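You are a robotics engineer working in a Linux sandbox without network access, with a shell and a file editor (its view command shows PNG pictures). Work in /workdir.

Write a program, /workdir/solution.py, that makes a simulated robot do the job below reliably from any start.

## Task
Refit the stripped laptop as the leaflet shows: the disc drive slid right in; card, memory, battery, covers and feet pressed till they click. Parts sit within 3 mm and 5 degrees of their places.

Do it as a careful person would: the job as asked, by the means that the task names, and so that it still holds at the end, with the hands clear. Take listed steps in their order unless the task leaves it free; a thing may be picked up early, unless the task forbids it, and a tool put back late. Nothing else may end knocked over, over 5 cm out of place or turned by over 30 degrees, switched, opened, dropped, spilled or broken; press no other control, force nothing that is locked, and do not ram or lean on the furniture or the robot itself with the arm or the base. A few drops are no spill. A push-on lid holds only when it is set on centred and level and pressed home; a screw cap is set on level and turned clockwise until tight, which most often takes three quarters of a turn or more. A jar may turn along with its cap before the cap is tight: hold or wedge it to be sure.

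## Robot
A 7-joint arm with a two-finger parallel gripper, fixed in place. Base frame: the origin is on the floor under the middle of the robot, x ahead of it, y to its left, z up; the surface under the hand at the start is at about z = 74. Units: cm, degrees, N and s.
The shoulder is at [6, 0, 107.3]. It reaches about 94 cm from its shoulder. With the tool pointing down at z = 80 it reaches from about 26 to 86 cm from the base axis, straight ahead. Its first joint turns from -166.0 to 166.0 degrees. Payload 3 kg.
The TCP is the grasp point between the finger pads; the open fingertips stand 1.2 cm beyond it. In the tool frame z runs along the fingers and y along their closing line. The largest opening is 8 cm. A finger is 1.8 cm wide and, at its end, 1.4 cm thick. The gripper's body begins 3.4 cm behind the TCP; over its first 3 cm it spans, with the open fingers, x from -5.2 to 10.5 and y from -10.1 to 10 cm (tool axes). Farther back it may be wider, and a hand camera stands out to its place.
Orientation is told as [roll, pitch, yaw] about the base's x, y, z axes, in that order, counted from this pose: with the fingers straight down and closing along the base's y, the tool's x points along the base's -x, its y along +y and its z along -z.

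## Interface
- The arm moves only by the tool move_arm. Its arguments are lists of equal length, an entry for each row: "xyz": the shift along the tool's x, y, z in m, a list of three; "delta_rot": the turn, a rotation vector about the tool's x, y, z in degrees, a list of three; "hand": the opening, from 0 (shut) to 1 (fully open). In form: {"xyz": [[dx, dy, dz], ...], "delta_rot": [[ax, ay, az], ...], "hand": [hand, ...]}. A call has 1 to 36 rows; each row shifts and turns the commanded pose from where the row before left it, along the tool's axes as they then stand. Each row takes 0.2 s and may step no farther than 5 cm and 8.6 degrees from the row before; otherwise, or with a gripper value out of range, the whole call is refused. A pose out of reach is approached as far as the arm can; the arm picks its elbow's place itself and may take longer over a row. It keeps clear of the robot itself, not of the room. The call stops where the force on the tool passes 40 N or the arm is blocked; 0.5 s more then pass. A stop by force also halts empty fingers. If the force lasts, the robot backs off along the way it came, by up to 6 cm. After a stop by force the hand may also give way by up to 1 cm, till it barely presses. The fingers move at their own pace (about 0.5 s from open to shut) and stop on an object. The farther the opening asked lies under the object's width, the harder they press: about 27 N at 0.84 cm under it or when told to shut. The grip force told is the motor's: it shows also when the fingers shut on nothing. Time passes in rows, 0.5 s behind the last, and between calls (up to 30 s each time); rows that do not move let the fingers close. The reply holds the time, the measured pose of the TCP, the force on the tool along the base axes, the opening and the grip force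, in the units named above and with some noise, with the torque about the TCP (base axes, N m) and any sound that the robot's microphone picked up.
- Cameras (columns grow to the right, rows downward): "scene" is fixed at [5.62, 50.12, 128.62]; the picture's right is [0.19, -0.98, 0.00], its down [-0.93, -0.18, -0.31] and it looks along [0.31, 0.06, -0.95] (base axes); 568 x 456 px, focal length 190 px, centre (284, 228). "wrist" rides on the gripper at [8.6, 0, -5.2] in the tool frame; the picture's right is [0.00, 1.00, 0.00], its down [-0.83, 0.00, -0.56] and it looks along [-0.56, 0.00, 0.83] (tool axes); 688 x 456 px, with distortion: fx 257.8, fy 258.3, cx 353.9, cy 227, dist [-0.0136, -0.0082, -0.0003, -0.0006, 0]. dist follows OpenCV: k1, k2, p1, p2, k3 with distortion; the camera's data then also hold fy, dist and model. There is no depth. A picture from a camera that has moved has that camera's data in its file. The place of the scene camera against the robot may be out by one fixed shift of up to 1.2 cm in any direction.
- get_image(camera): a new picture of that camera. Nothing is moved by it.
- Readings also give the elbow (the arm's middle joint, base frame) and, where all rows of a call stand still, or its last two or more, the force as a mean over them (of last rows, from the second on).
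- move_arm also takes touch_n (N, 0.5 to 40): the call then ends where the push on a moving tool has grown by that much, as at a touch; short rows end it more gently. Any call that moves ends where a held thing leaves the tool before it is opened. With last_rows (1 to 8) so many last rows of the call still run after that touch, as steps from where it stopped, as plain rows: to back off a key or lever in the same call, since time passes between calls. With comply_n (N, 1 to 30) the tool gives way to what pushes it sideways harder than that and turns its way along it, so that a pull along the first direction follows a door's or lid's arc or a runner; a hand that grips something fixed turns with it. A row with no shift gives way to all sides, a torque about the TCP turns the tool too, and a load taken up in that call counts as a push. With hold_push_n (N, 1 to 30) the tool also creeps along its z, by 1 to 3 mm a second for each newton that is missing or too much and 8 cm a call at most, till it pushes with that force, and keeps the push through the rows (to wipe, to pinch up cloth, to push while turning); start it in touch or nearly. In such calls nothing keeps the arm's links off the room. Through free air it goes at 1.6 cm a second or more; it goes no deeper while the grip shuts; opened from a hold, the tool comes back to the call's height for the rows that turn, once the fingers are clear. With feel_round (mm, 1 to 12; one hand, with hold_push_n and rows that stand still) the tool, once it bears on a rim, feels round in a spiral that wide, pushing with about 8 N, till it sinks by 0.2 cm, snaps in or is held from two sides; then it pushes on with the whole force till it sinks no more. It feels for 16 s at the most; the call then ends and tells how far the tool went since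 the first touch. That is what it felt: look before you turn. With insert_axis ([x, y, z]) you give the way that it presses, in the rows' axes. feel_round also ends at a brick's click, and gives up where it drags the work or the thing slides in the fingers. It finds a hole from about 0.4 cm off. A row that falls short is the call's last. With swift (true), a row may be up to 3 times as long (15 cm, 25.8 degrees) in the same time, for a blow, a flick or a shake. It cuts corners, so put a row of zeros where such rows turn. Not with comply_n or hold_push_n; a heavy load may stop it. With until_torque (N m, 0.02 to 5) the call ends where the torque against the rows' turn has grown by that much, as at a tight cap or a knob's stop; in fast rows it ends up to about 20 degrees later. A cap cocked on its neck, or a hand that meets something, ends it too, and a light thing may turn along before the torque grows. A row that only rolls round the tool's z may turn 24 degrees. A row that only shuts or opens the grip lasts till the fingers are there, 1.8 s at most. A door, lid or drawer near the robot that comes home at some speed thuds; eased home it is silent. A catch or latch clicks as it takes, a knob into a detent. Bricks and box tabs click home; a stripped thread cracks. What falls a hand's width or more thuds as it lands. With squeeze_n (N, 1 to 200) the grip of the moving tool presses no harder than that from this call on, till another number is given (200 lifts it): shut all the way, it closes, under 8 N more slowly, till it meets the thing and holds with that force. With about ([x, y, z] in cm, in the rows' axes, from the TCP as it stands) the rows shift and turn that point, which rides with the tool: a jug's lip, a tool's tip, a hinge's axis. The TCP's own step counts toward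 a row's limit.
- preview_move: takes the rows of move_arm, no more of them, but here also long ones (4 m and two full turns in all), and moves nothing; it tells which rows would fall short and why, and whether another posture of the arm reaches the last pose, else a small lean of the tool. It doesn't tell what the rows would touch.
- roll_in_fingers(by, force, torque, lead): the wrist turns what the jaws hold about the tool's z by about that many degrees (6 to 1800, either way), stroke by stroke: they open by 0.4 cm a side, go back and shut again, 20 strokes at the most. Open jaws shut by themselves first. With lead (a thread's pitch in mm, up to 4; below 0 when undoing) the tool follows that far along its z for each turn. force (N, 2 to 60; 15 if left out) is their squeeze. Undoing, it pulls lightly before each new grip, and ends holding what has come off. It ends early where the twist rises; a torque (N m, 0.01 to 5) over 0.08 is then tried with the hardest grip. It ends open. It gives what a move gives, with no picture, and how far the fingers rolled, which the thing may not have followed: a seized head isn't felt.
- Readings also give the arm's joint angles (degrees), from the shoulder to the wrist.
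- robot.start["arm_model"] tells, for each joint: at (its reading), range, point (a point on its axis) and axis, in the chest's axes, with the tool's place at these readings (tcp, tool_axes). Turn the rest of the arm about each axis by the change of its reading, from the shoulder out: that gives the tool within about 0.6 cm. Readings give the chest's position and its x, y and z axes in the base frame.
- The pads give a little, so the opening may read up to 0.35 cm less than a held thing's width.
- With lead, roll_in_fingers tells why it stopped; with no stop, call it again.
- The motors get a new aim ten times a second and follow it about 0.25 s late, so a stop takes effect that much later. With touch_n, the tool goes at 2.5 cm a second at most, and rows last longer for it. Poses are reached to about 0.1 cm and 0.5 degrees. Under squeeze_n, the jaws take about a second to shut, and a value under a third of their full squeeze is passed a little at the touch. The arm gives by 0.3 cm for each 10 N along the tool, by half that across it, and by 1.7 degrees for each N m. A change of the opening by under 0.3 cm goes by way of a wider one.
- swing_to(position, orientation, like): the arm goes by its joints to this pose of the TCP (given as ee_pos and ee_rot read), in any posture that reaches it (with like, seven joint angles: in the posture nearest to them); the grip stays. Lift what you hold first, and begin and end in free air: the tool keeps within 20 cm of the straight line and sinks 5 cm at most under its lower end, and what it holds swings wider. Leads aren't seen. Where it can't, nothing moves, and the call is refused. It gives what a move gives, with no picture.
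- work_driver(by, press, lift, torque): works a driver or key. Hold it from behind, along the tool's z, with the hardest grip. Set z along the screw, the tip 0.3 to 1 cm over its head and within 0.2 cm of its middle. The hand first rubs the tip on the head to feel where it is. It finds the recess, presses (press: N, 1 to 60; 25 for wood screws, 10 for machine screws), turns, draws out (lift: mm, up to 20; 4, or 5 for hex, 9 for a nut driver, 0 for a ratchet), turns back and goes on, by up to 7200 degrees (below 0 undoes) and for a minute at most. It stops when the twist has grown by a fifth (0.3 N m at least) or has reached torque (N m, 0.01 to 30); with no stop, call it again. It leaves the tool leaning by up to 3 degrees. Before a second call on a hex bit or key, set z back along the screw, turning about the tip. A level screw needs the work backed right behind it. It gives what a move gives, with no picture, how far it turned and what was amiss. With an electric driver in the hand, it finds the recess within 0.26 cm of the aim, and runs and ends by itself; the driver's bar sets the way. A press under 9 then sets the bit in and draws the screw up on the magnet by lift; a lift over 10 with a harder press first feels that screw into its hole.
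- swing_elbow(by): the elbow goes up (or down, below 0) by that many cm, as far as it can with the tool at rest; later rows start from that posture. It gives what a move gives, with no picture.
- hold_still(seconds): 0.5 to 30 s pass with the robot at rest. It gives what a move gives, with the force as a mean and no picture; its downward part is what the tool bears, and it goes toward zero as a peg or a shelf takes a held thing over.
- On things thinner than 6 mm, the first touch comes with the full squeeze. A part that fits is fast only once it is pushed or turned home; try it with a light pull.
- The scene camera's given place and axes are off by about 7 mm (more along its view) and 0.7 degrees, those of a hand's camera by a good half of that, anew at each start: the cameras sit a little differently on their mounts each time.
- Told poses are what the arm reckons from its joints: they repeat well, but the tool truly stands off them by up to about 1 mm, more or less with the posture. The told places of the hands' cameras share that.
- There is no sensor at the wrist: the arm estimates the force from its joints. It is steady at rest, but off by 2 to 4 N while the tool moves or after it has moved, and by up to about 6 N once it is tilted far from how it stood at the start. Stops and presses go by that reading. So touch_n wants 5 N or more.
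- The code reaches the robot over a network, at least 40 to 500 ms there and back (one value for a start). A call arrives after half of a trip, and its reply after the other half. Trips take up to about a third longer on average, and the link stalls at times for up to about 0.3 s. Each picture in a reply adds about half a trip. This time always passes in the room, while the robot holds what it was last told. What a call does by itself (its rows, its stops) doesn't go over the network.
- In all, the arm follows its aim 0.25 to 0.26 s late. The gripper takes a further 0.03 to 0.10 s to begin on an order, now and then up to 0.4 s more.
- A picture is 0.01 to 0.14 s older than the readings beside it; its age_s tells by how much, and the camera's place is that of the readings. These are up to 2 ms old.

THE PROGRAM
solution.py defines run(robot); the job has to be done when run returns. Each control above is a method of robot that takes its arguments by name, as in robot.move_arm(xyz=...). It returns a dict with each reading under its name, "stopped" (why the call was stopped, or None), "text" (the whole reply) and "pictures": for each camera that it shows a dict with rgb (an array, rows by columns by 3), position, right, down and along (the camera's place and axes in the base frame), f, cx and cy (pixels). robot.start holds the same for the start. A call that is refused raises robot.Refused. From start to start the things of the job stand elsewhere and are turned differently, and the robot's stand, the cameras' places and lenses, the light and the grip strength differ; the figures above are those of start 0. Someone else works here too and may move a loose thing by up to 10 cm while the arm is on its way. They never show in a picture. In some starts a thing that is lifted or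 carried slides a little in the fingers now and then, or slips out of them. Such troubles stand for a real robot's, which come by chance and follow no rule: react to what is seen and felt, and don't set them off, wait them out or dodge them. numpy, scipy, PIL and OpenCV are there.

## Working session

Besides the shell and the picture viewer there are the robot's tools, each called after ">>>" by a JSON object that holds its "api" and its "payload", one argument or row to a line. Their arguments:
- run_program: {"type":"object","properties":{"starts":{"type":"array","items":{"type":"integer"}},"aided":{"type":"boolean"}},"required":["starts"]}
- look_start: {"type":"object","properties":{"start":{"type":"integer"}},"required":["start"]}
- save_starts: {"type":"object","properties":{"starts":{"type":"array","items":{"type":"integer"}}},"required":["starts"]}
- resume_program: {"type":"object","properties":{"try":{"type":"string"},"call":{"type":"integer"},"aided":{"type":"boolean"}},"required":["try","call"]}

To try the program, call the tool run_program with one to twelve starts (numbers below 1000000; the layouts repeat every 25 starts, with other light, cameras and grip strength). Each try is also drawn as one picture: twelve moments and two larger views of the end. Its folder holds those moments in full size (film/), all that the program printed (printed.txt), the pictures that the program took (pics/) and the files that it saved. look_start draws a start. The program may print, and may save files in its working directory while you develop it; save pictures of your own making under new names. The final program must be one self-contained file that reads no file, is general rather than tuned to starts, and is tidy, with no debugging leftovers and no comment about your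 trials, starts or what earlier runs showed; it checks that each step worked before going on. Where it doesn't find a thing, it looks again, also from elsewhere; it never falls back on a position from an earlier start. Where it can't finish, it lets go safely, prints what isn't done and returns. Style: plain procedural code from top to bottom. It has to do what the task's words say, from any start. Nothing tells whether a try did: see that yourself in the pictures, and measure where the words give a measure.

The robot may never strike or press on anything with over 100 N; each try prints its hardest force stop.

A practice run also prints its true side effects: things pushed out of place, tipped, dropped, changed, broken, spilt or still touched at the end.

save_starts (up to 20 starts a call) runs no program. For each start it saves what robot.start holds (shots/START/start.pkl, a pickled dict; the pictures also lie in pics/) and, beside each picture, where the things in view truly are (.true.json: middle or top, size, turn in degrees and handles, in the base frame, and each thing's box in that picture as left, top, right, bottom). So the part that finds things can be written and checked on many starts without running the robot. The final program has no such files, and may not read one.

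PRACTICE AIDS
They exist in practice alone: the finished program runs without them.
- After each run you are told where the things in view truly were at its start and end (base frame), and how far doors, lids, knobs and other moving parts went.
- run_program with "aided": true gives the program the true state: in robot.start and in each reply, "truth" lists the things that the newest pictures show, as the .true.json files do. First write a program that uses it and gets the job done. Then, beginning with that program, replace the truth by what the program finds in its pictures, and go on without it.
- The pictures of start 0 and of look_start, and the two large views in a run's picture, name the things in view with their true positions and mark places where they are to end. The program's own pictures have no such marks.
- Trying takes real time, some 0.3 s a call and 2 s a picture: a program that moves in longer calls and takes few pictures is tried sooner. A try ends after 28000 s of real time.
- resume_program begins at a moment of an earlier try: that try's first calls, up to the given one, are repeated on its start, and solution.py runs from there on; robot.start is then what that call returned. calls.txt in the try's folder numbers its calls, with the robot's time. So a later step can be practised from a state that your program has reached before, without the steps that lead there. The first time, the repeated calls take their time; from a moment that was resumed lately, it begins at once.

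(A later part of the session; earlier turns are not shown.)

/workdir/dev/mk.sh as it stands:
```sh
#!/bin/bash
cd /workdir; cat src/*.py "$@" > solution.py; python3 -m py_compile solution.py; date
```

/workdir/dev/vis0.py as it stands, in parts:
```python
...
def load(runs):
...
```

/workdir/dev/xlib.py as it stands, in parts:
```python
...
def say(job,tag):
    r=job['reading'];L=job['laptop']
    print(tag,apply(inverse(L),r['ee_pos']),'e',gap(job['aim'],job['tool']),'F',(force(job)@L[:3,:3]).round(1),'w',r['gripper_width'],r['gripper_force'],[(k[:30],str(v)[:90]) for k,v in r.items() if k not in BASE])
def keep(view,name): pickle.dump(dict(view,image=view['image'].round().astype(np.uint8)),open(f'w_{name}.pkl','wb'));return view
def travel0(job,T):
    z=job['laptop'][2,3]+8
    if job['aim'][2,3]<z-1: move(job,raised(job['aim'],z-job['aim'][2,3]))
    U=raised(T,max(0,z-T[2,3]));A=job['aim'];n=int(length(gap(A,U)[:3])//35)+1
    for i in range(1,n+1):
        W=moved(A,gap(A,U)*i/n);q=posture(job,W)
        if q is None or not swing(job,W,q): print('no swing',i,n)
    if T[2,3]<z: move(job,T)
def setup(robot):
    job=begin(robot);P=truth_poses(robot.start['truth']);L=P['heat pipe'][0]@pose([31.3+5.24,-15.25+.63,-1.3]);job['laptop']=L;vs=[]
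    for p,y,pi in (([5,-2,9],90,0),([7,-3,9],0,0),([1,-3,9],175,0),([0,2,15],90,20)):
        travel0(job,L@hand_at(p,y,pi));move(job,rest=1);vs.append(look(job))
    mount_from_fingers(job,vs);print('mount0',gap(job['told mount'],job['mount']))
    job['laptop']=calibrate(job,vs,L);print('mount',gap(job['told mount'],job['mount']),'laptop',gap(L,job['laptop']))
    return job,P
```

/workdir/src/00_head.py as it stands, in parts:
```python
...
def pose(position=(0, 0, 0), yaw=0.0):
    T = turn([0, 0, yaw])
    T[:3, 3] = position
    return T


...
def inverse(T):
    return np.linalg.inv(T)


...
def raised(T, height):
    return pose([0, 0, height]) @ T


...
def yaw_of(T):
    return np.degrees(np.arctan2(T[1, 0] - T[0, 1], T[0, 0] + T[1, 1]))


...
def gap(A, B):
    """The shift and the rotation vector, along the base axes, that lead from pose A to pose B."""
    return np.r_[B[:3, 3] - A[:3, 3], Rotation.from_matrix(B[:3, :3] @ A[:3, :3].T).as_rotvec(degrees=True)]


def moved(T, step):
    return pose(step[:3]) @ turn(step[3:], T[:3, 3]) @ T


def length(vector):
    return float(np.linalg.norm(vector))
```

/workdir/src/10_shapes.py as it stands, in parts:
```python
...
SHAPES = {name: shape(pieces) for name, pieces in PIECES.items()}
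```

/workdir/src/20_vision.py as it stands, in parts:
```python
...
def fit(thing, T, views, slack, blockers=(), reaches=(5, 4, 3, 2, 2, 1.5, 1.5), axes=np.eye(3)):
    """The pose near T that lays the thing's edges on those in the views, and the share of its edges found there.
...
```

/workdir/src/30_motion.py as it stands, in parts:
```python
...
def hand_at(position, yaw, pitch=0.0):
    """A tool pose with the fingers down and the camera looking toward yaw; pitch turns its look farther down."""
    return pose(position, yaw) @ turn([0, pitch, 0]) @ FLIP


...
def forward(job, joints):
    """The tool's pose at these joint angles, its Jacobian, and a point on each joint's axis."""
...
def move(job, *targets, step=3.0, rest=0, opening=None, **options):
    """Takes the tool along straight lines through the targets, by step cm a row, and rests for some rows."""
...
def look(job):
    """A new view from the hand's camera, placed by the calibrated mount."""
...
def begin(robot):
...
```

```bash
cd /workdir/dev; cat > k1.py <<'E'
from eng import *
import types
st=pickle.load(open('/workdir/shots/21/start.pkl','rb'));job=begin(types.SimpleNamespace(start=st))
low,high=np.array(st['arm_model']['range']).T
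def sol(target,sw,q2):
    joints=np.array([-0.9*sw,q2,sw,150,0,20,0.]);joints[4]=-np.sign(sw*q2)*45
    for _ in range(60):
        tool,J,_=forward(job,joints);e=gap(tool,target)/[1,1,1,3,3,3]
        if length(e)<.02:return joints,np.degrees(np.linalg.svd(J)[1][-1])
        J[:,2]=0;s=J.T@np.linalg.solve(J@J.T+1e-4*np.eye(6),e);joints=np.clip(joints+s*min(1,20/abs(s).max()),low+.5,high-.5)
for r in (22,25,28,32,38,76,80):
  for z in (76,85):
    o=f'{r} {z}: '
    for sw in (0,-45,-70,-90,-110):
        x=sol(hand_at([6+r,0,z],0),sw,20)
        o+=f'| {sw}:'+(' '.join('%d'%x[0][i] for i in(0,1,3,4,5,6))+' s%.1f'%x[1] if x else '-')
    print(o)
E
python3 k1.py
```

```text
22 76: | 0:-| -45:73 22 168 107 16 -77 s4.0| -70:-| -90:-| -110:-
22 85: | 0:-| -45:-| -70:-| -90:-| -110:-
25 76: | 0:-| -45:70 23 165 99 16 -71 s3.9| -70:-| -90:-| -110:-
25 85: | 0:-| -45:-| -70:-| -90:-| -110:-
28 76: | 0:0 14 172 0 -7 0 s3.3| -45:67 25 162 92 17 -66 s3.9| -70:-| -90:-| -110:-
28 85: | 0:-| -45:-| -70:51 -27 173 -58 30 38 s7.2| -90:118 70 169 86 70 -51 s9.7| -110:128 27 173 58 30 -38 s7.1
32 76: | 0:0 15 166 0 -2 0 s3.3| -45:64 27 157 83 19 -60 s4.2| -70:-| -90:-| -110:-
32 85: | 0:0 -8 170 0 17 0 s4.6| -45:38 -10 169 -23 19 15 s4.6| -70:58 -17 167 -42 23 29 s5.4| -90:109 55 163 78 57 -50 s9.9| -110:121 17 167 42 23 -29 s5.4
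38 76: | 0:0 19 156 0 4 0 s4.1| -45:59 31 149 72 22 -52 s5.1| -70:91 72 148 97 64 -56 s10.5| -90:-| -110:88 -72 148 -97 64 56 s10.5
38 85: | 0:0 0 159 0 20 0 s4.8| -45:44 0 159 0 20 0 s3.8| -70:69 0 159 0 20 0 s2.1| -90:92 3 159 10 20 -7 s1.1| -110:110 0 159 0 20 0 s2.1
76 76: | 0:0 63 64 0 51 0 s5.9| -45:26 74 62 50 61 -19 s6.0| -70:34 87 60 77 73 -24 s6.3| -90:-| -110:145 -87 60 -77 73 24 s6.3
76 85: | 0:0 53 68 0 57 0 s6.2| -45:27 63 66 44 65 -18 s6.3| -70:36 77 64 70 77 -24 s6.6| -90:-| -110:143 -77 64 -70 77 24 s6.6
80 76: | 0:0 83 27 0 69 0 s0.1| -45:-| -70:-| -90:-| -110:-
80 85: | 0:0 67 43 0 69 0 s2.7| -45:17 75 41 44 75 -11 s2.7| -70:21 83 39 70 82 -14 s2.6| -90:-| -110:158 -83 39 -70 82 14 s2.6
```

```bash
cd /workdir; cat > dev/e6.py <<'E'
TIP=1.23
def run(robot):
    job,P=setup(robot);L=job['laptop'];th=SHAPES['drive'];T=P['drive'][0];cnt=[0]
    def see(T):
        v=keep(look(job),f'd{cnt[0]}');cnt[0]+=1
        T2,s=max((fit(th,T@pose([dx,0,0],a),[v],[.5,.5,.05,.3,.3,5],[(SHAPES['laptop'],L)],reaches=(12,10,8,5,3,2,1.5)) for a in(0,-8,8,-20,20) for dx in(0,-.6)),key=lambda r:r[1])
        R=inverse(L)@T2;print(' drive',R[:3,3],'%.2f'%yaw_of(R),'s %.2f'%s,'vs expected',gap(T,T2));return T2
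    def drag(T,goal,rel,press):
        G=T@rel;travel0(job,raised(G,4));move(job,raised(G,.4),opening=8);move(job,raised(G,-press),step=.2,rest=2);say(job,'press')
        way=gap(T,goal);move(job,*[raised(moved(T,way*i/8)@rel,-press) for i in range(1,9)],step=.6);say(job,'dragged')
        move(job,raised(job['aim'],press+.3),step=.2);move(job,raised(job['aim'],6));return see(goal)
    rel=hand_at([0,0,1.27+TIP],90)
    travel0(job,raised(T@rel,6));T=see(T)
    T=drag(T,L@pose([-28.1,-8.5,1.5],75),rel,.45)
    T=drag(T,L@pose([-28.1,-8.5,1.5],0),rel,.45)
    rel=hand_at([-2,-1,1.27+TIP],90)
    T=drag(T,L@pose([-25,-3.6,1.5],0),rel,.35)
    travel0(job,L@hand_at([-27,-9,8],90));keep(look(job),'r0');travel0(job,L@hand_at([-30,-9,8],30));keep(look(job),'r1');travel0(job,L@hand_at([-24,-9,8],150));keep(look(job),'r2')
    rel=hand_at([-4,-.5,1.27+TIP],180)
    T=drag(T,L@pose([-23.7,-3.6,1.5],0),rel,.35)
    T=drag(T,L@pose([-21,-3.6,1.5],0),rel,.35)
    G=T@hand_at([-6.7-.9-.6,0,.25+TIP],180);travel0(job,raised(G,4));move(job,G,opening=1.5,touch_n=6,step=.5)
    for x in(-24,-20,-18.6,-18.3,-18.1,-17.9):
        move(job,L@hand_at([x,-3.6,1.75+TIP],180),step=.5,rest=2,touch_n=9);say(job,'push')
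    move(job,L@hand_at([-19,-3.6,1.75+TIP],180),L@hand_at([-19,-3.6,10],180));see(L@pose([-10.6,-3.6,1.5]))
    pickle.dump(L,open('L.pkl','wb'))
E
dev/mk.sh dev/xlib.py dev/e6.py
```

```text
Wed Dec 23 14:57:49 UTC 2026
```

>>> {"api": "run_program", "payload": {
  "starts": [2],
  "aided": true
}}

```text
start 2: the program ran to its end; ended at 93 s after 71 calls; force stops 3, the hardest at 40 N; side effects: lap drive is still touched; picture: runs/010_start2/film.png
truly, at the start (base frame, cm): laptop processor middle [31.2, -14.9, 75.5], turned -88.0 degrees; heat pipe middle [58.8, 40.3, 75.9], turned -90.0 degrees; laptop fan middle [31.6, -22.3, 75.8], turned -89.0 degrees; small solid-state disk middle [40.7, -29.2, 75.7], turned 0.0 degrees; slim disc drive middle [35.3, 39.2, 76.2], turned 4.0 degrees; wireless card middle [31.7, -29.4, 75.5], turned -100.0 degrees; laptop memory stick middle [39.7, -15.2, 75.4], turned -89.0 degrees; laptop memory stick middle [40.8, -21.1, 75.4], turned -92.0 degrees; long battery pack middle [36.1, 58.0, 75.3], turned 63.0 degrees; vented bay cover middle [50.0, 37.1, 75.8], turned -87.0 degrees; plain bay cover middle [56.5, -21.2, 75.8], turned -90.0 degrees; push-in foot middle [62.2, 8.5, 74.8], turned 87.0 degrees; push-in foot middle [60.4, 14.2, 74.8], turned 19.0 degrees; stripped laptop middle [43.5, 9.0, 75.6], turned -90.0 degrees; leaflet middle [76.5, 0.1, 87.3], turned -88.0 degrees
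truly, at the end (base frame, cm): laptop processor middle [31.2, -14.9, 75.5], turned -88.0 degrees; heat pipe middle [58.8, 40.3, 75.9], turned -90.0 degrees; laptop fan middle [31.6, -22.3, 75.8], turned -89.0 degrees; small solid-state disk middle [40.7, -29.2, 75.7], turned 0.0 degrees; slim disc drive middle [36.5, 30.1, 76.2], turned -31.0 degrees; wireless card middle [31.7, -29.4, 75.5], turned -100.0 degrees; laptop memory stick middle [39.7, -15.2, 75.4], turned -89.0 degrees; laptop memory stick middle [40.8, -21.1, 75.4], turned -92.0 degrees; long battery pack middle [36.1, 58.0, 75.3], turned 63.0 degrees; vented bay cover middle [50.0, 37.1, 75.8], turned -87.0 degrees; plain bay cover middle [56.5, -21.2, 75.8], turned -90.0 degrees; push-in foot middle [62.2, 8.5, 74.8], turned 87.0 degrees; push-in foot middle [60.4, 14.2, 74.8], turned 19.0 degrees; stripped laptop middle [43.1, 8.6, 75.6], turned -88.0 degrees
[ 0.3 -0.5  1.2] w 8.01 0.0 [('stopped in row 7', 'the force on the tool passed its limit at 40 N (the readings are from after the stop); the')]
 drive [-28.72  -8.37   1.51] -9.93 s 0.22 vs expected [ 0.13  0.62  0.01  0.03  0.02 -9.93]
press [-30.88  -8.96   4.05] e [ 0.06  0.03  0.4   0.07 -0.    0.13] F [ 2.5 -2.2  9.2] w 7.98 0.0 []
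dragged [-29.33  -7.24   4.03] e [0. 0. 0. 0. 0. 0.] F [1.  1.  1.3] w 8.01 0.1 [('stopped in row 9', 'the force on the tool passed its limit at 40 N (the readings are from after the stop); the')]
 drive [-25.49  -3.61   1.46] -0.26 s 0.22 vs expected [-0.01  0.49 -0.04  0.08 -0.02 -0.26]
press [-29.48  -4.06   3.97] e [ 0.04 -0.    0.36 -0.08  0.75  0.06] F [ 2.  -0.4  9.9] w 8.01 0.1 []
dragged [-27.93  -3.99   3.99] e [ 0.11  0.23  0.34  0.3   0.63 -0.2 ] F [-2.4  1.6  9.6] w 8.01 0.0 []
 drive [-24.13  -3.6    1.49] -1.41 s 0.14 vs expected [ 0.    0.43 -0.01 -0.01  0.   -1.41]
press [-28.12  -3.96   3.96] e [ 0.04 -0.02  0.32  0.13  0.82  0.2 ] F [ 1.6 -1.1  9. ] w 8.01 0.1 []
dragged [-25.23  -4.09   3.98] e [ 0.01  0.23  0.33  0.4   0.53 -0.  ] F [-3.   0.1  8.5] w 8.01 0.0 []
 drive [-21.54  -3.67   1.35] 2.57 s 0.21 vs expected [-0.07  0.54 -0.15 -0.21  0.06  2.57]
push [-28.53  -3.87   4.04] e [0. 0. 0. 0. 0. 0.] F [0.3 0.9 3. ] w 1.51 0.1 [('stopped in row 5', 'the force on the tool changed by as much as was asked; the commanded pose now lies on the ')]
push [-28.33  -3.88   4.05] e [0. 0. 0. 0. 0. 0.] F [ 2.5 -0.9  4.7] w 1.51 0.1 [('stopped in row 3', 'the force on the tool changed by as much as was asked; the commanded pose now lies on the ')]
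push [-28.21  -3.83   4.04] e [0. 0. 0. 0. 0. 0.] F [0.1 1.7 5.4] w 1.51 0.0 [('stopped in row 3', 'the force on the tool changed by as much as was asked; the commanded pose now lies on the ')]
push [-27.87  -3.89   4.03] e [0. 0. 0. 0. 0. 0.] F [-1.1  1.2  5.1] w 1.51 0.0 [('stopped in row 3', 'the force on the tool changed by as much as was asked; the commanded pose now lies on the ')]
push [-27.4   -3.9    4.03] e [0. 0. 0. 0. 0. 0.] F [0.8 0.9 1.5] w 1.51 0.1 [('stopped in row 3', 'the force on the tool changed by as much as was asked; the commanded pose now lies on the ')]
push [-26.32  -3.86   4.04] e [0. 0. 0. 0. 0. 0.] F [-0.9  1.2  0.6] w 1.51 0.0 [('stopped in row 5', 'the force on the tool changed by as much as was asked; the commanded pose now lies on the ')]
 drive [-11.1   -3.58   1.5 ] -20.65 s 0.21 vs expected [  0.02   0.5    0.     0.02   0.   -20.65]
```

```bash
cd /workdir; sed 's/  */ /g' $(ls -d runs/* | tail -1)/printed.txt | cut -c1-200 | head -14
```

```text
mount0 [-0.32 -0.3 0. 0. 0. 0. ]
mount [-0.3 -0.25 0.09 0.2 -0.41 0.2 ] laptop [ 0.1 0.04 0. 0. -0.03 0. ]
 drive [-30.2 -8.23 1.54] 94.22 s 0.79 vs expected [ 0.12 0.04 0.04 0.26 -0.18 0.22]
press [-30.18 -8.25 4.03] e [-0.01 -0.01 0.44 -0.06 0.19 0.28] F [ 2.8 -0.7 10.1] w 8.01 0.1 []
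dragged [-28.3 -8.35 4.04] e [ 0.15 0.2 0.49 0.19 -0.02 0.1 ] F [-2. 1.7 10. ] w 7.98 0.1 []
 drive [-28.57 -8.41 1.56] 79.75 s 0.85 vs expected [ 0.09 0.47 0.06 0.27 -0.2 4.75]
press [-28.59 -8.42 4.03] e [ 0. 0.04 0.42 0.02 0.16 -0.15] F [ 3.7 -2. 11.2] w 8.01 0.1 []
dragged [-28.45 -8.46 4.02] e [0. 0. 0. 0. 0. 0.] F [ 0.3 -0.5 1.2] w 8.01 0.0 [('stopped in row 7', 'the force on the tool passed its limit at 40 N (the readings are from after the stop); the')]
 drive [-28.72 -8.37 1.51] -9.93 s 0.22 vs expected [ 0.13 0.62 0.01 0.03 0.02 -9.93]
press [-30.88 -8.96 4.05] e [ 0.06 0.03 0.4 0.07 -0. 0.13] F [ 2.5 -2.2 9.2] w 7.98 0.0 []
dragged [-29.33 -7.24 4.03] e [0. 0. 0. 0. 0. 0.] F [1. 1. 1.3] w 8.01 0.1 [('stopped in row 9', 'the force on the tool passed its limit at 40 N (the readings are from after the stop); the')]
 drive [-25.49 -3.61 1.46] -0.26 s 0.22 vs expected [-0.01 0.49 -0.04 0.08 -0.02 -0.26]
press [-29.48 -4.06 3.97] e [ 0.04 -0. 0.36 -0.08 0.75 0.06] F [ 2. -0.4 9.9] w 8.01 0.1 []
dragged [-27.93 -3.99 3.99] e [ 0.11 0.23 0.34 0.3 0.63 -0.2 ] F [-2.4 1.6 9.6] w 8.01 0.0 []
```

```bash
cd /workdir && ls -la . src dev runs && wc -l src/*.py && cat src/00_head.py src/10_shapes.py
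```

```text
.:
total 64
drwxr-xr-x  9 agent agent  4096 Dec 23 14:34 .
drwxr-xr-x 22 root  root   4096 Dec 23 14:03 ..
drwxr-xr-x  2 agent agent  4096 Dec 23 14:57 __pycache__
drwxr-xr-x  2 agent agent  4096 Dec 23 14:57 dev
drwxr-xr-x  2 agent agent  4096 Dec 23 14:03 pics
drwxr-xr-x  9 agent agent  4096 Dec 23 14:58 runs
drwxr-xr-x 35 agent agent  4096 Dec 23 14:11 shots
-rw-r--r--  1 agent agent 26588 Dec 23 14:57 solution.py
drwxr-xr-x  2 agent agent  4096 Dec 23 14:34 src
drwxr-xr-x  3 agent agent  4096 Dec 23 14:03 start0

dev:
total 104564
drwxr-xr-x 2 agent agent      4096 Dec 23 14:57 .
drwxr-xr-x 9 agent agent      4096 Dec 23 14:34 ..
-rw-r--r-- 1 agent agent      2312 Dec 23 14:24 ba.py
-rw-r--r-- 1 agent agent      1677 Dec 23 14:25 ba2.py
-rw-r--r-- 1 agent agent       946 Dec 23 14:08 e1.py
-rw-r--r-- 1 agent agent      1921 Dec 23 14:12 e2.py
-rw-r--r-- 1 agent agent      2088 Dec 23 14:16 e3.py
-rw-r--r-- 1 agent agent       771 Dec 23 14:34 e4.py
-rw-r--r-- 1 agent agent      2730 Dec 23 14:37 e5.py
-rw-r--r-- 1 agent agent      1823 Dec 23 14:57 e6.py
-rw-r--r-- 1 agent agent      2970 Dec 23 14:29 eng.py
-rw-r--r-- 1 agent agent       927 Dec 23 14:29 f1.py
-rw-r--r-- 1 agent agent      1013 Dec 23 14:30 f2.py
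-rw-r--r-- 1 agent agent       833 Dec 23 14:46 k1.py
-rw-r--r-- 1 agent agent      4526 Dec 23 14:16 lib0.py
-rw-r--r-- 1 agent agent    505598 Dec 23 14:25 matches.pkl
-rwxr-xr-x 1 agent agent        98 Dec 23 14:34 mk.sh
-rw-r--r-- 1 agent agent      4110 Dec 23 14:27 og.py
-rw-r--r-- 1 agent agent      2158 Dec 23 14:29 poses21.pkl
-rw-r--r-- 1 agent agent     21689 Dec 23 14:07 rows.pkl
-rw-r--r-- 1 agent agent       381 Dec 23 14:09 sh.py
-rw-r--r-- 1 agent agent       633 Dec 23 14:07 sheet.py
-rw-r--r-- 1 agent agent      1264 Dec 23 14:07 tab.py
-rw-r--r-- 1 agent agent      1177 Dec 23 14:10 tab2.py
-rw-r--r-- 1 agent agent 106426827 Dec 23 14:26 views21.pkl
-rw-r--r-- 1 agent agent      1544 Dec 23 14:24 vis0.py
-rw-r--r-- 1 agent agent      2299 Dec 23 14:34 xlib.py

runs:
total 36
drwxr-xr-x 9 agent agent 4096 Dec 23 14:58 .
drwxr-xr-x 9 agent agent 4096 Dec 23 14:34 ..
drwxr-xr-x 3 agent agent 4096 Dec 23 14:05 002_start1
drwxr-xr-x 4 agent agent 4096 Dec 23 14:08 004_start2
drwxr-xr-x 4 agent agent 4096 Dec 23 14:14 006_start21
drwxr-xr-x 4 agent agent 4096 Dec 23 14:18 007_start21
drwxr-xr-x 4 agent agent 4096 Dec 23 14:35 008_start21
drwxr-xr-x 4 agent agent 4096 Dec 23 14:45 009_start21
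drwxr-xr-x 4 agent agent 4096 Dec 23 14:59 010_start2

src:
total 40
drwxr-xr-x 2 agent agent 4096 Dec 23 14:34 .
drwxr-xr-x 9 agent agent 4096 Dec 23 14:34 ..
-rw-r--r-- 1 agent agent 1628 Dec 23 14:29 00_head.py
-rw-r--r-- 1 agent agent 8209 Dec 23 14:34 10_shapes.py
-rw-r--r-- 1 agent agent 4960 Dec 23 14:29 20_vision.py
-rw-r--r-- 1 agent agent 7669 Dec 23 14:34 30_motion.py
   63 src/00_head.py
  151 src/10_shapes.py
   96 src/20_vision.py
  161 src/30_motion.py
  471 total
"""Refits the stripped laptop in the order of its leaflet.

Lengths are in cm, angles in degrees, and poses are 4 x 4 matrices in the base frame. The laptop's frame lies on the
bench under its middle, with x to the right and y toward the battery bay, as in the leaflet's view from above. A part's
frame lies in its underside and has the laptop's axes once the part is fitted.
"""
import cv2
import numpy as np
from scipy.spatial.transform import Rotation


# ---------------------------------------------------------------- poses

def pose(position=(0, 0, 0), yaw=0.0):
    T = turn([0, 0, yaw])
    T[:3, 3] = position
    return T


def turn(vector, about=(0, 0, 0)):
    T = np.eye(4)
    T[:3, :3] = cv2.Rodrigues(np.radians(np.asarray(vector, float)))[0]
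    T[:3, 3] = about - T[:3, :3] @ about
    return T


def inverse(T):
    return np.linalg.inv(T)


def apply(T, points):
    return np.asarray(points, float) @ T[:3, :3].T + T[:3, 3]


def raised(T, height):
    return pose([0, 0, height]) @ T


def wrap(angle, period=360.0):
    return (angle + period / 2) % period - period / 2


def yaw_of(T):
    return np.degrees(np.arctan2(T[1, 0] - T[0, 1], T[0, 0] + T[1, 1]))


def tilt_of(T):
    return np.degrees(np.arccos(np.clip(T[2, 2], -1, 1)))


def gap(A, B):
    """The shift and the rotation vector, along the base axes, that lead from pose A to pose B."""
    return np.r_[B[:3, 3] - A[:3, 3], Rotation.from_matrix(B[:3, :3] @ A[:3, :3].T).as_rotvec(degrees=True)]


def moved(T, step):
    return pose(step[:3]) @ turn(step[3:], T[:3, 3]) @ T


def length(vector):
    return float(np.linalg.norm(vector))


# ---------------------------------------------------------------- shapes

def rectangle(x0, x1, y0, y1):
    return [(x0, y0), (x1, y0), (x1, y1), (x0, y1)]


def circle(x, y, radius):
    return [(x + radius * np.cos(a), y + radius * np.sin(a)) for a in np.arange(20) * np.pi / 10]


def line(*points):
    return [("edge", a, b) for a, b in zip(points, points[1:])]


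def outline(corners, z):
    return line(*[(x, y, z) for x, y in corners + corners[:1]])


def paint(corners, z, colour):
    return [("face", corners, z, colour)]


def patch(corners, z, colour):
    return outline(corners, z) + paint(corners, z, colour)


def solid(x0, x1, y0, y1, z0, z1):
    return [("solid", (min(x0, x1), min(y0, y1), z0), (max(x0, x1), max(y0, y1), z1))]


def box(x0, x1, y0, y1, z0, z1, colour):
    corners = rectangle(x0, x1, y0, y1)
    uprights = [("edge", (x, y, z0), (x, y, z1)) for x, y in corners if z1 - z0 > 0.7]
    return solid(x0, x1, y0, y1, z0, z1) + patch(corners, z1, colour) + outline(corners, z0) + uprights


def shape(pieces, spacing=0.2):
    """Points along a thing's edges, the boxes that can hide them, and its coloured faces as seen from above."""
    points, tangents, lines = [], [], []
    for number, (_, a, b) in enumerate(p for p in pieces if p[0] == "edge"):
        along = np.subtract(b, a)
        count = max(1, int(min(length(along) / spacing, 8 + length(along) / spacing / 3)))
        points += [a + along * (i + 1) / (count + 1) for i in range(count)]
        tangents += [along / length(along)] * count
        lines += [number] * count
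    return {"points": np.array(points).reshape(-1, 3), "tangents": np.array(tangents).reshape(-1, 3),
            "lines": np.array(lines, int), "faces": [p[1:] for p in pieces if p[0] == "face"],
            "solids": np.array([p[1:] for p in pieces if p[0] == "solid"], float).reshape(-1, 2, 3)}


def laptop_pieces():
    top, ledge = 3.2, 2.95
    pieces = paint(rectangle(-16.7, 16.7, -11.4, 11.4), top, "dark") + solid(-16.66, 16.66, -11.38, 11.38, 0, 1.38)
    pieces += line((-16.67, -10.4, top), (-16.67, 10.4, top)) + line((16.67, -10.4, top), (16.67, 10.4, top))
    pieces += line((-15.7, -11.38, top), (15.7, -11.38, top)) + line((-10.2, 11.38, 1.38), (10.2, 11.38, 1.38))
    pieces += solid(-16.66, -2.9, -11.38, 5.2, 1, top) + solid(16.1, 16.66, -11.38, 5.2, 1, top)
    pieces += solid(-2.9, -2.6, -11.1, 4.9, 1, ledge) + solid(15.8, 16.1, -11.1, 4.9, 1, ledge)
    for y0, y1, inner0, inner1 in ((-11.38, -11.1, -11.38, -10.8), (-2.9, -2.5, -3.2, -2.2), (4.9, 5.2, 4.6, 5.2)):
        pieces += solid(-2.9, 16.1, y0, y1, 1, top) + solid(-2.9, 16.1, inner0, inner1, 1, ledge)
    for s in (-1, 1):
        rim = [(15.7, 11.38), (10.25, 11.38), (10.25, 6.62), (2.2, 6.62), (2.2, 5.2), (0, 5.2)]
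        pieces += line(*[(s * x, y, top) for x, y in rim])
        pieces += solid(s * 10.25, s * 16.66, 5.2, 11.38, 1, top) + solid(s * 2.2, s * 10.25, 5.2, 6.62, 1, top)
        pieces += outline(rectangle(s * 12.27, s * 14.73, 8.07, 9.53), top)
    for y0, y1 in ((-11.1, -2.9), (-2.5, 4.9)):
        pieces += outline(rectangle(-2.9, 16.1, y0, y1), top)
        pieces += patch(rectangle(-2.6, 15.8, y0 + 0.3, y1 - 0.3), ledge, "board")
    pieces += patch(rectangle(-13.12, -7.3, -8.71, -6.47), 3.24, "light")
    pieces += patch(rectangle(-1.26, 2.86, -0.85, 3.25), 2.23, "light")
    pieces += patch(rectangle(5.2, 7.4, -1.5, 0.9), 2.2, "dark") + line((4.6, 1.47, 2.46), (8.0, 1.47, 2.46))
    pieces += solid(4.6, 8.0, 1.27, 1.47, 1.7, 2.46) + solid(4.6, 8.0, -2.07, -1.87, 1.7, 2.5)
    for x in (0.6, 5.2):
        pieces += patch(rectangle(x - 1.0, x + 1.3, -10.0, -4.0), 2.31, "dark")
        pieces += line((x - 1.33, -10, 2.32), (x - 1.33, -4, 2.32)) + line((x - 1.8, -8.7, 2.3), (x - 1.8, -5.3, 2.3))
        pieces += solid(x - 1.8, x + 1.8, -10.68, -10.45, 1.7, 2.75) + solid(x - 1.8, x + 1.8, -3.55, -3.32, 1.7, 2.75)
    pieces += patch(rectangle(8.4, 14.8, -9.3, -4.7), 2.06, "dark") + solid(7.42, 7.62, -9.9, -4.1, 1.7, 2.5)
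    return pieces


def memory_pieces():
    pieces = box(-1.5, 1.5, -3.38, 3.38, 0, 0.26, "green") + paint(rectangle(-1.5, -1.18, -3.23, 3.23), 0.27, "gold")
    pieces += line((-1.18, -3.2, 0.27), (-1.18, 3.2, 0.27))
    for x in (-0.53, 0.76):
        for y in (-2.4, -0.9, 0.9, 2.4):
            pieces += patch(rectangle(x - 0.46, x + 0.46, y - 0.62, y + 0.61), 0.31, "dark")
    return pieces


def pipe_pieces():
    tube = [(1.5, -0.45), (2.35, -0.45), (4.4, 2.15), (8.3, 2.15), (8.3, 3.05), (3.95, 3.05), (1.9, 0.45), (1.5, 0.45)]
    pieces = box(-2.85, 2.85, -1.79, 1.79, 0.56, 0.75, "copper") + solid(-1.5, 1.5, -1.75, 1.75, 0.55, 1.12)
    pieces += line(*[(x, y, 1.12) for x, y in [(1.5, 1.75), (-1.5, 1.75), (-1.5, -1.75), (1.5, -1.75)] + tube[:4]])
    pieces += line(*[(x, y, 1.12) for x, y in tube[4:] + [(1.5, 1.75)]]) + paint(tube, 1.12, "copper")
    pieces += line((4.4, 2.15, 0.88), (8.3, 2.15, 0.88)) + line((4.4, 3.05, 0.88), (8.3, 3.05, 0.88))
    pieces += solid(4.0, 8.3, 2.15, 3.05, 0.88, 1.12) + box(8.32, 13.08, 2.1, 3.08, 0.02, 1.15, "copper")
    return pieces + outline(circle(-2.35, 1.2, 0.27)[::2], 0.75) + outline(circle(2.35, -1.2, 0.27)[::2], 0.75)


def cover_pieces(half, vented):
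    pieces = box(-9.45, 9.45, -half, half, 0, 0.2, "dark") + solid(-2.3, 2.3, -0.62, 0.62, 0.2, 1.05)
    for s in (-1, 1):
        if vented:
            for y0, y1 in ((-2.5, -0.3), (0.3, 2.5)):
                pieces += paint(rectangle(s * 3.4, s * 8.6, y0, y1), 0.22, "print")
                for x in np.arange(3.5, 8.6, 2.5):
                    pieces += outline(rectangle(s * x - 0.11, s * x + 0.11, y0, y1), 0.24)
        else:
            pieces += paint(rectangle(s * 4.0, s * 8.0, -0.32, 0.32), 0.22, "print")
    return pieces


def finger_pieces(opening):
    """The fingers in the tool frame: the edges of their pads that face the camera, and their bulk."""
    pieces = solid(-5.2, 3.2, -10, 10, -9, -3.5)
    for s in (-1, 1):
        y = opening / 2
        pieces += line((0.9, s * (y + 0.3), 0.94), (0.9, s * (y + 0.85), 0.94))
        pieces += line((0.9, s * (y + 0.94), 0.75), (0.9, s * (y + 0.94), -0.55))
        pieces += line((-0.9, s * (y + 0.35), -0.57), (-0.9, s * (y + 0.8), -0.57))
        pieces += solid(-0.95, 0.95, s * (y - 0.05), s * (y + 1.5), -0.75, 1.27)
        pieces += solid(-1.1, 1.1, s * (y + 0.7), s * (y + 2.8), -3.6, -0.6)
        pieces += solid(-1.1, 1.1, s * y, s * (y + 2.8), -3.6, -2.6)
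    return pieces


PIECES = {
    "laptop": laptop_pieces(),
    "processor": box(-1.75, 1.75, -1.75, 1.75, 0, 0.31, "green")
    + patch(rectangle(-0.9, 0.9, -0.6, 0.6), 0.35, "metal")
    + patch([(-1.65, -1.65), (-0.79, -1.65), (-1.65, -0.79)], 0.33, "gold"),
    "fan": box(-2.36, 2.36, -2.36, 2.36, 0.05, 0.92, "dark") + paint(circle(0, 0, 2.05), 1.0, "print")
    + patch(circle(0, 0, 0.92), 1.02, "light"),
    "heat pipe": pipe_pieces(),
    "card": box(-1.35, 1.35, -1.5, 1.5, 0, 0.3, "green") + patch(rectangle(-1.1, 1.1, -0.78, 1.22), 0.32, "light")
    + paint(rectangle(-1.2, 1.2, -1.5, -1.2), 0.31, "gold") + line((-1.2, -1.2, 0.31), (1.2, -1.2, 0.31)),
    "memory": memory_pieces(),
    "disk": box(-3.89, 3.89, -2.69, 2.69, 0.04, 0.78, "metal") + patch(rectangle(-3.25, 2.35, -2.1, 2.1), 0.8, "light")
    + paint(rectangle(-2.9, 2.0, -1.8, 1.8), 0.8, "metal") + paint(rectangle(3.4, 3.9, -1.9, 1.9), 0.8, "dark")
    + line((3.9, -1.9, 0.8), (3.4, -1.9, 0.8), (3.4, 1.9, 0.8), (3.9, 1.9, 0.8)),
    "drive": box(-6.08, 6.67, -6.38, 6.38, 0.02, 1.27, "metal") + box(-6.67, -6.1, -6.58, 6.58, 0, 1.4, "dark")
    + patch(rectangle(-2.6, 3.2, -3.92, 3.92), 1.3, "light") + paint(rectangle(-2.4, 2.8, -3.6, 3.6), 1.3, "metal")
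    + patch(rectangle(0.44, 1.66, -3.58, 3.58), 1.3, "yellow"),
    "vented cover": cover_pieces(3.65, True),
    "plain cover": cover_pieces(4.05, False),
    "battery": box(-10.15, 10.15, -2.3, 2.3, 0.05, 1.83, "dark") + paint(rectangle(-7.2, 0, -1.2, 1.4), 1.85, "print")
    + patch(rectangle(3.8, 6.2, -2.35, -1.5), 1.88, "light"),
    "foot": box(-1.17, 1.17, -0.67, 0.67, 0.06, 1.51, "grey"),
}
SHAPES = {name: shape(pieces) for name, pieces in PIECES.items()}
```

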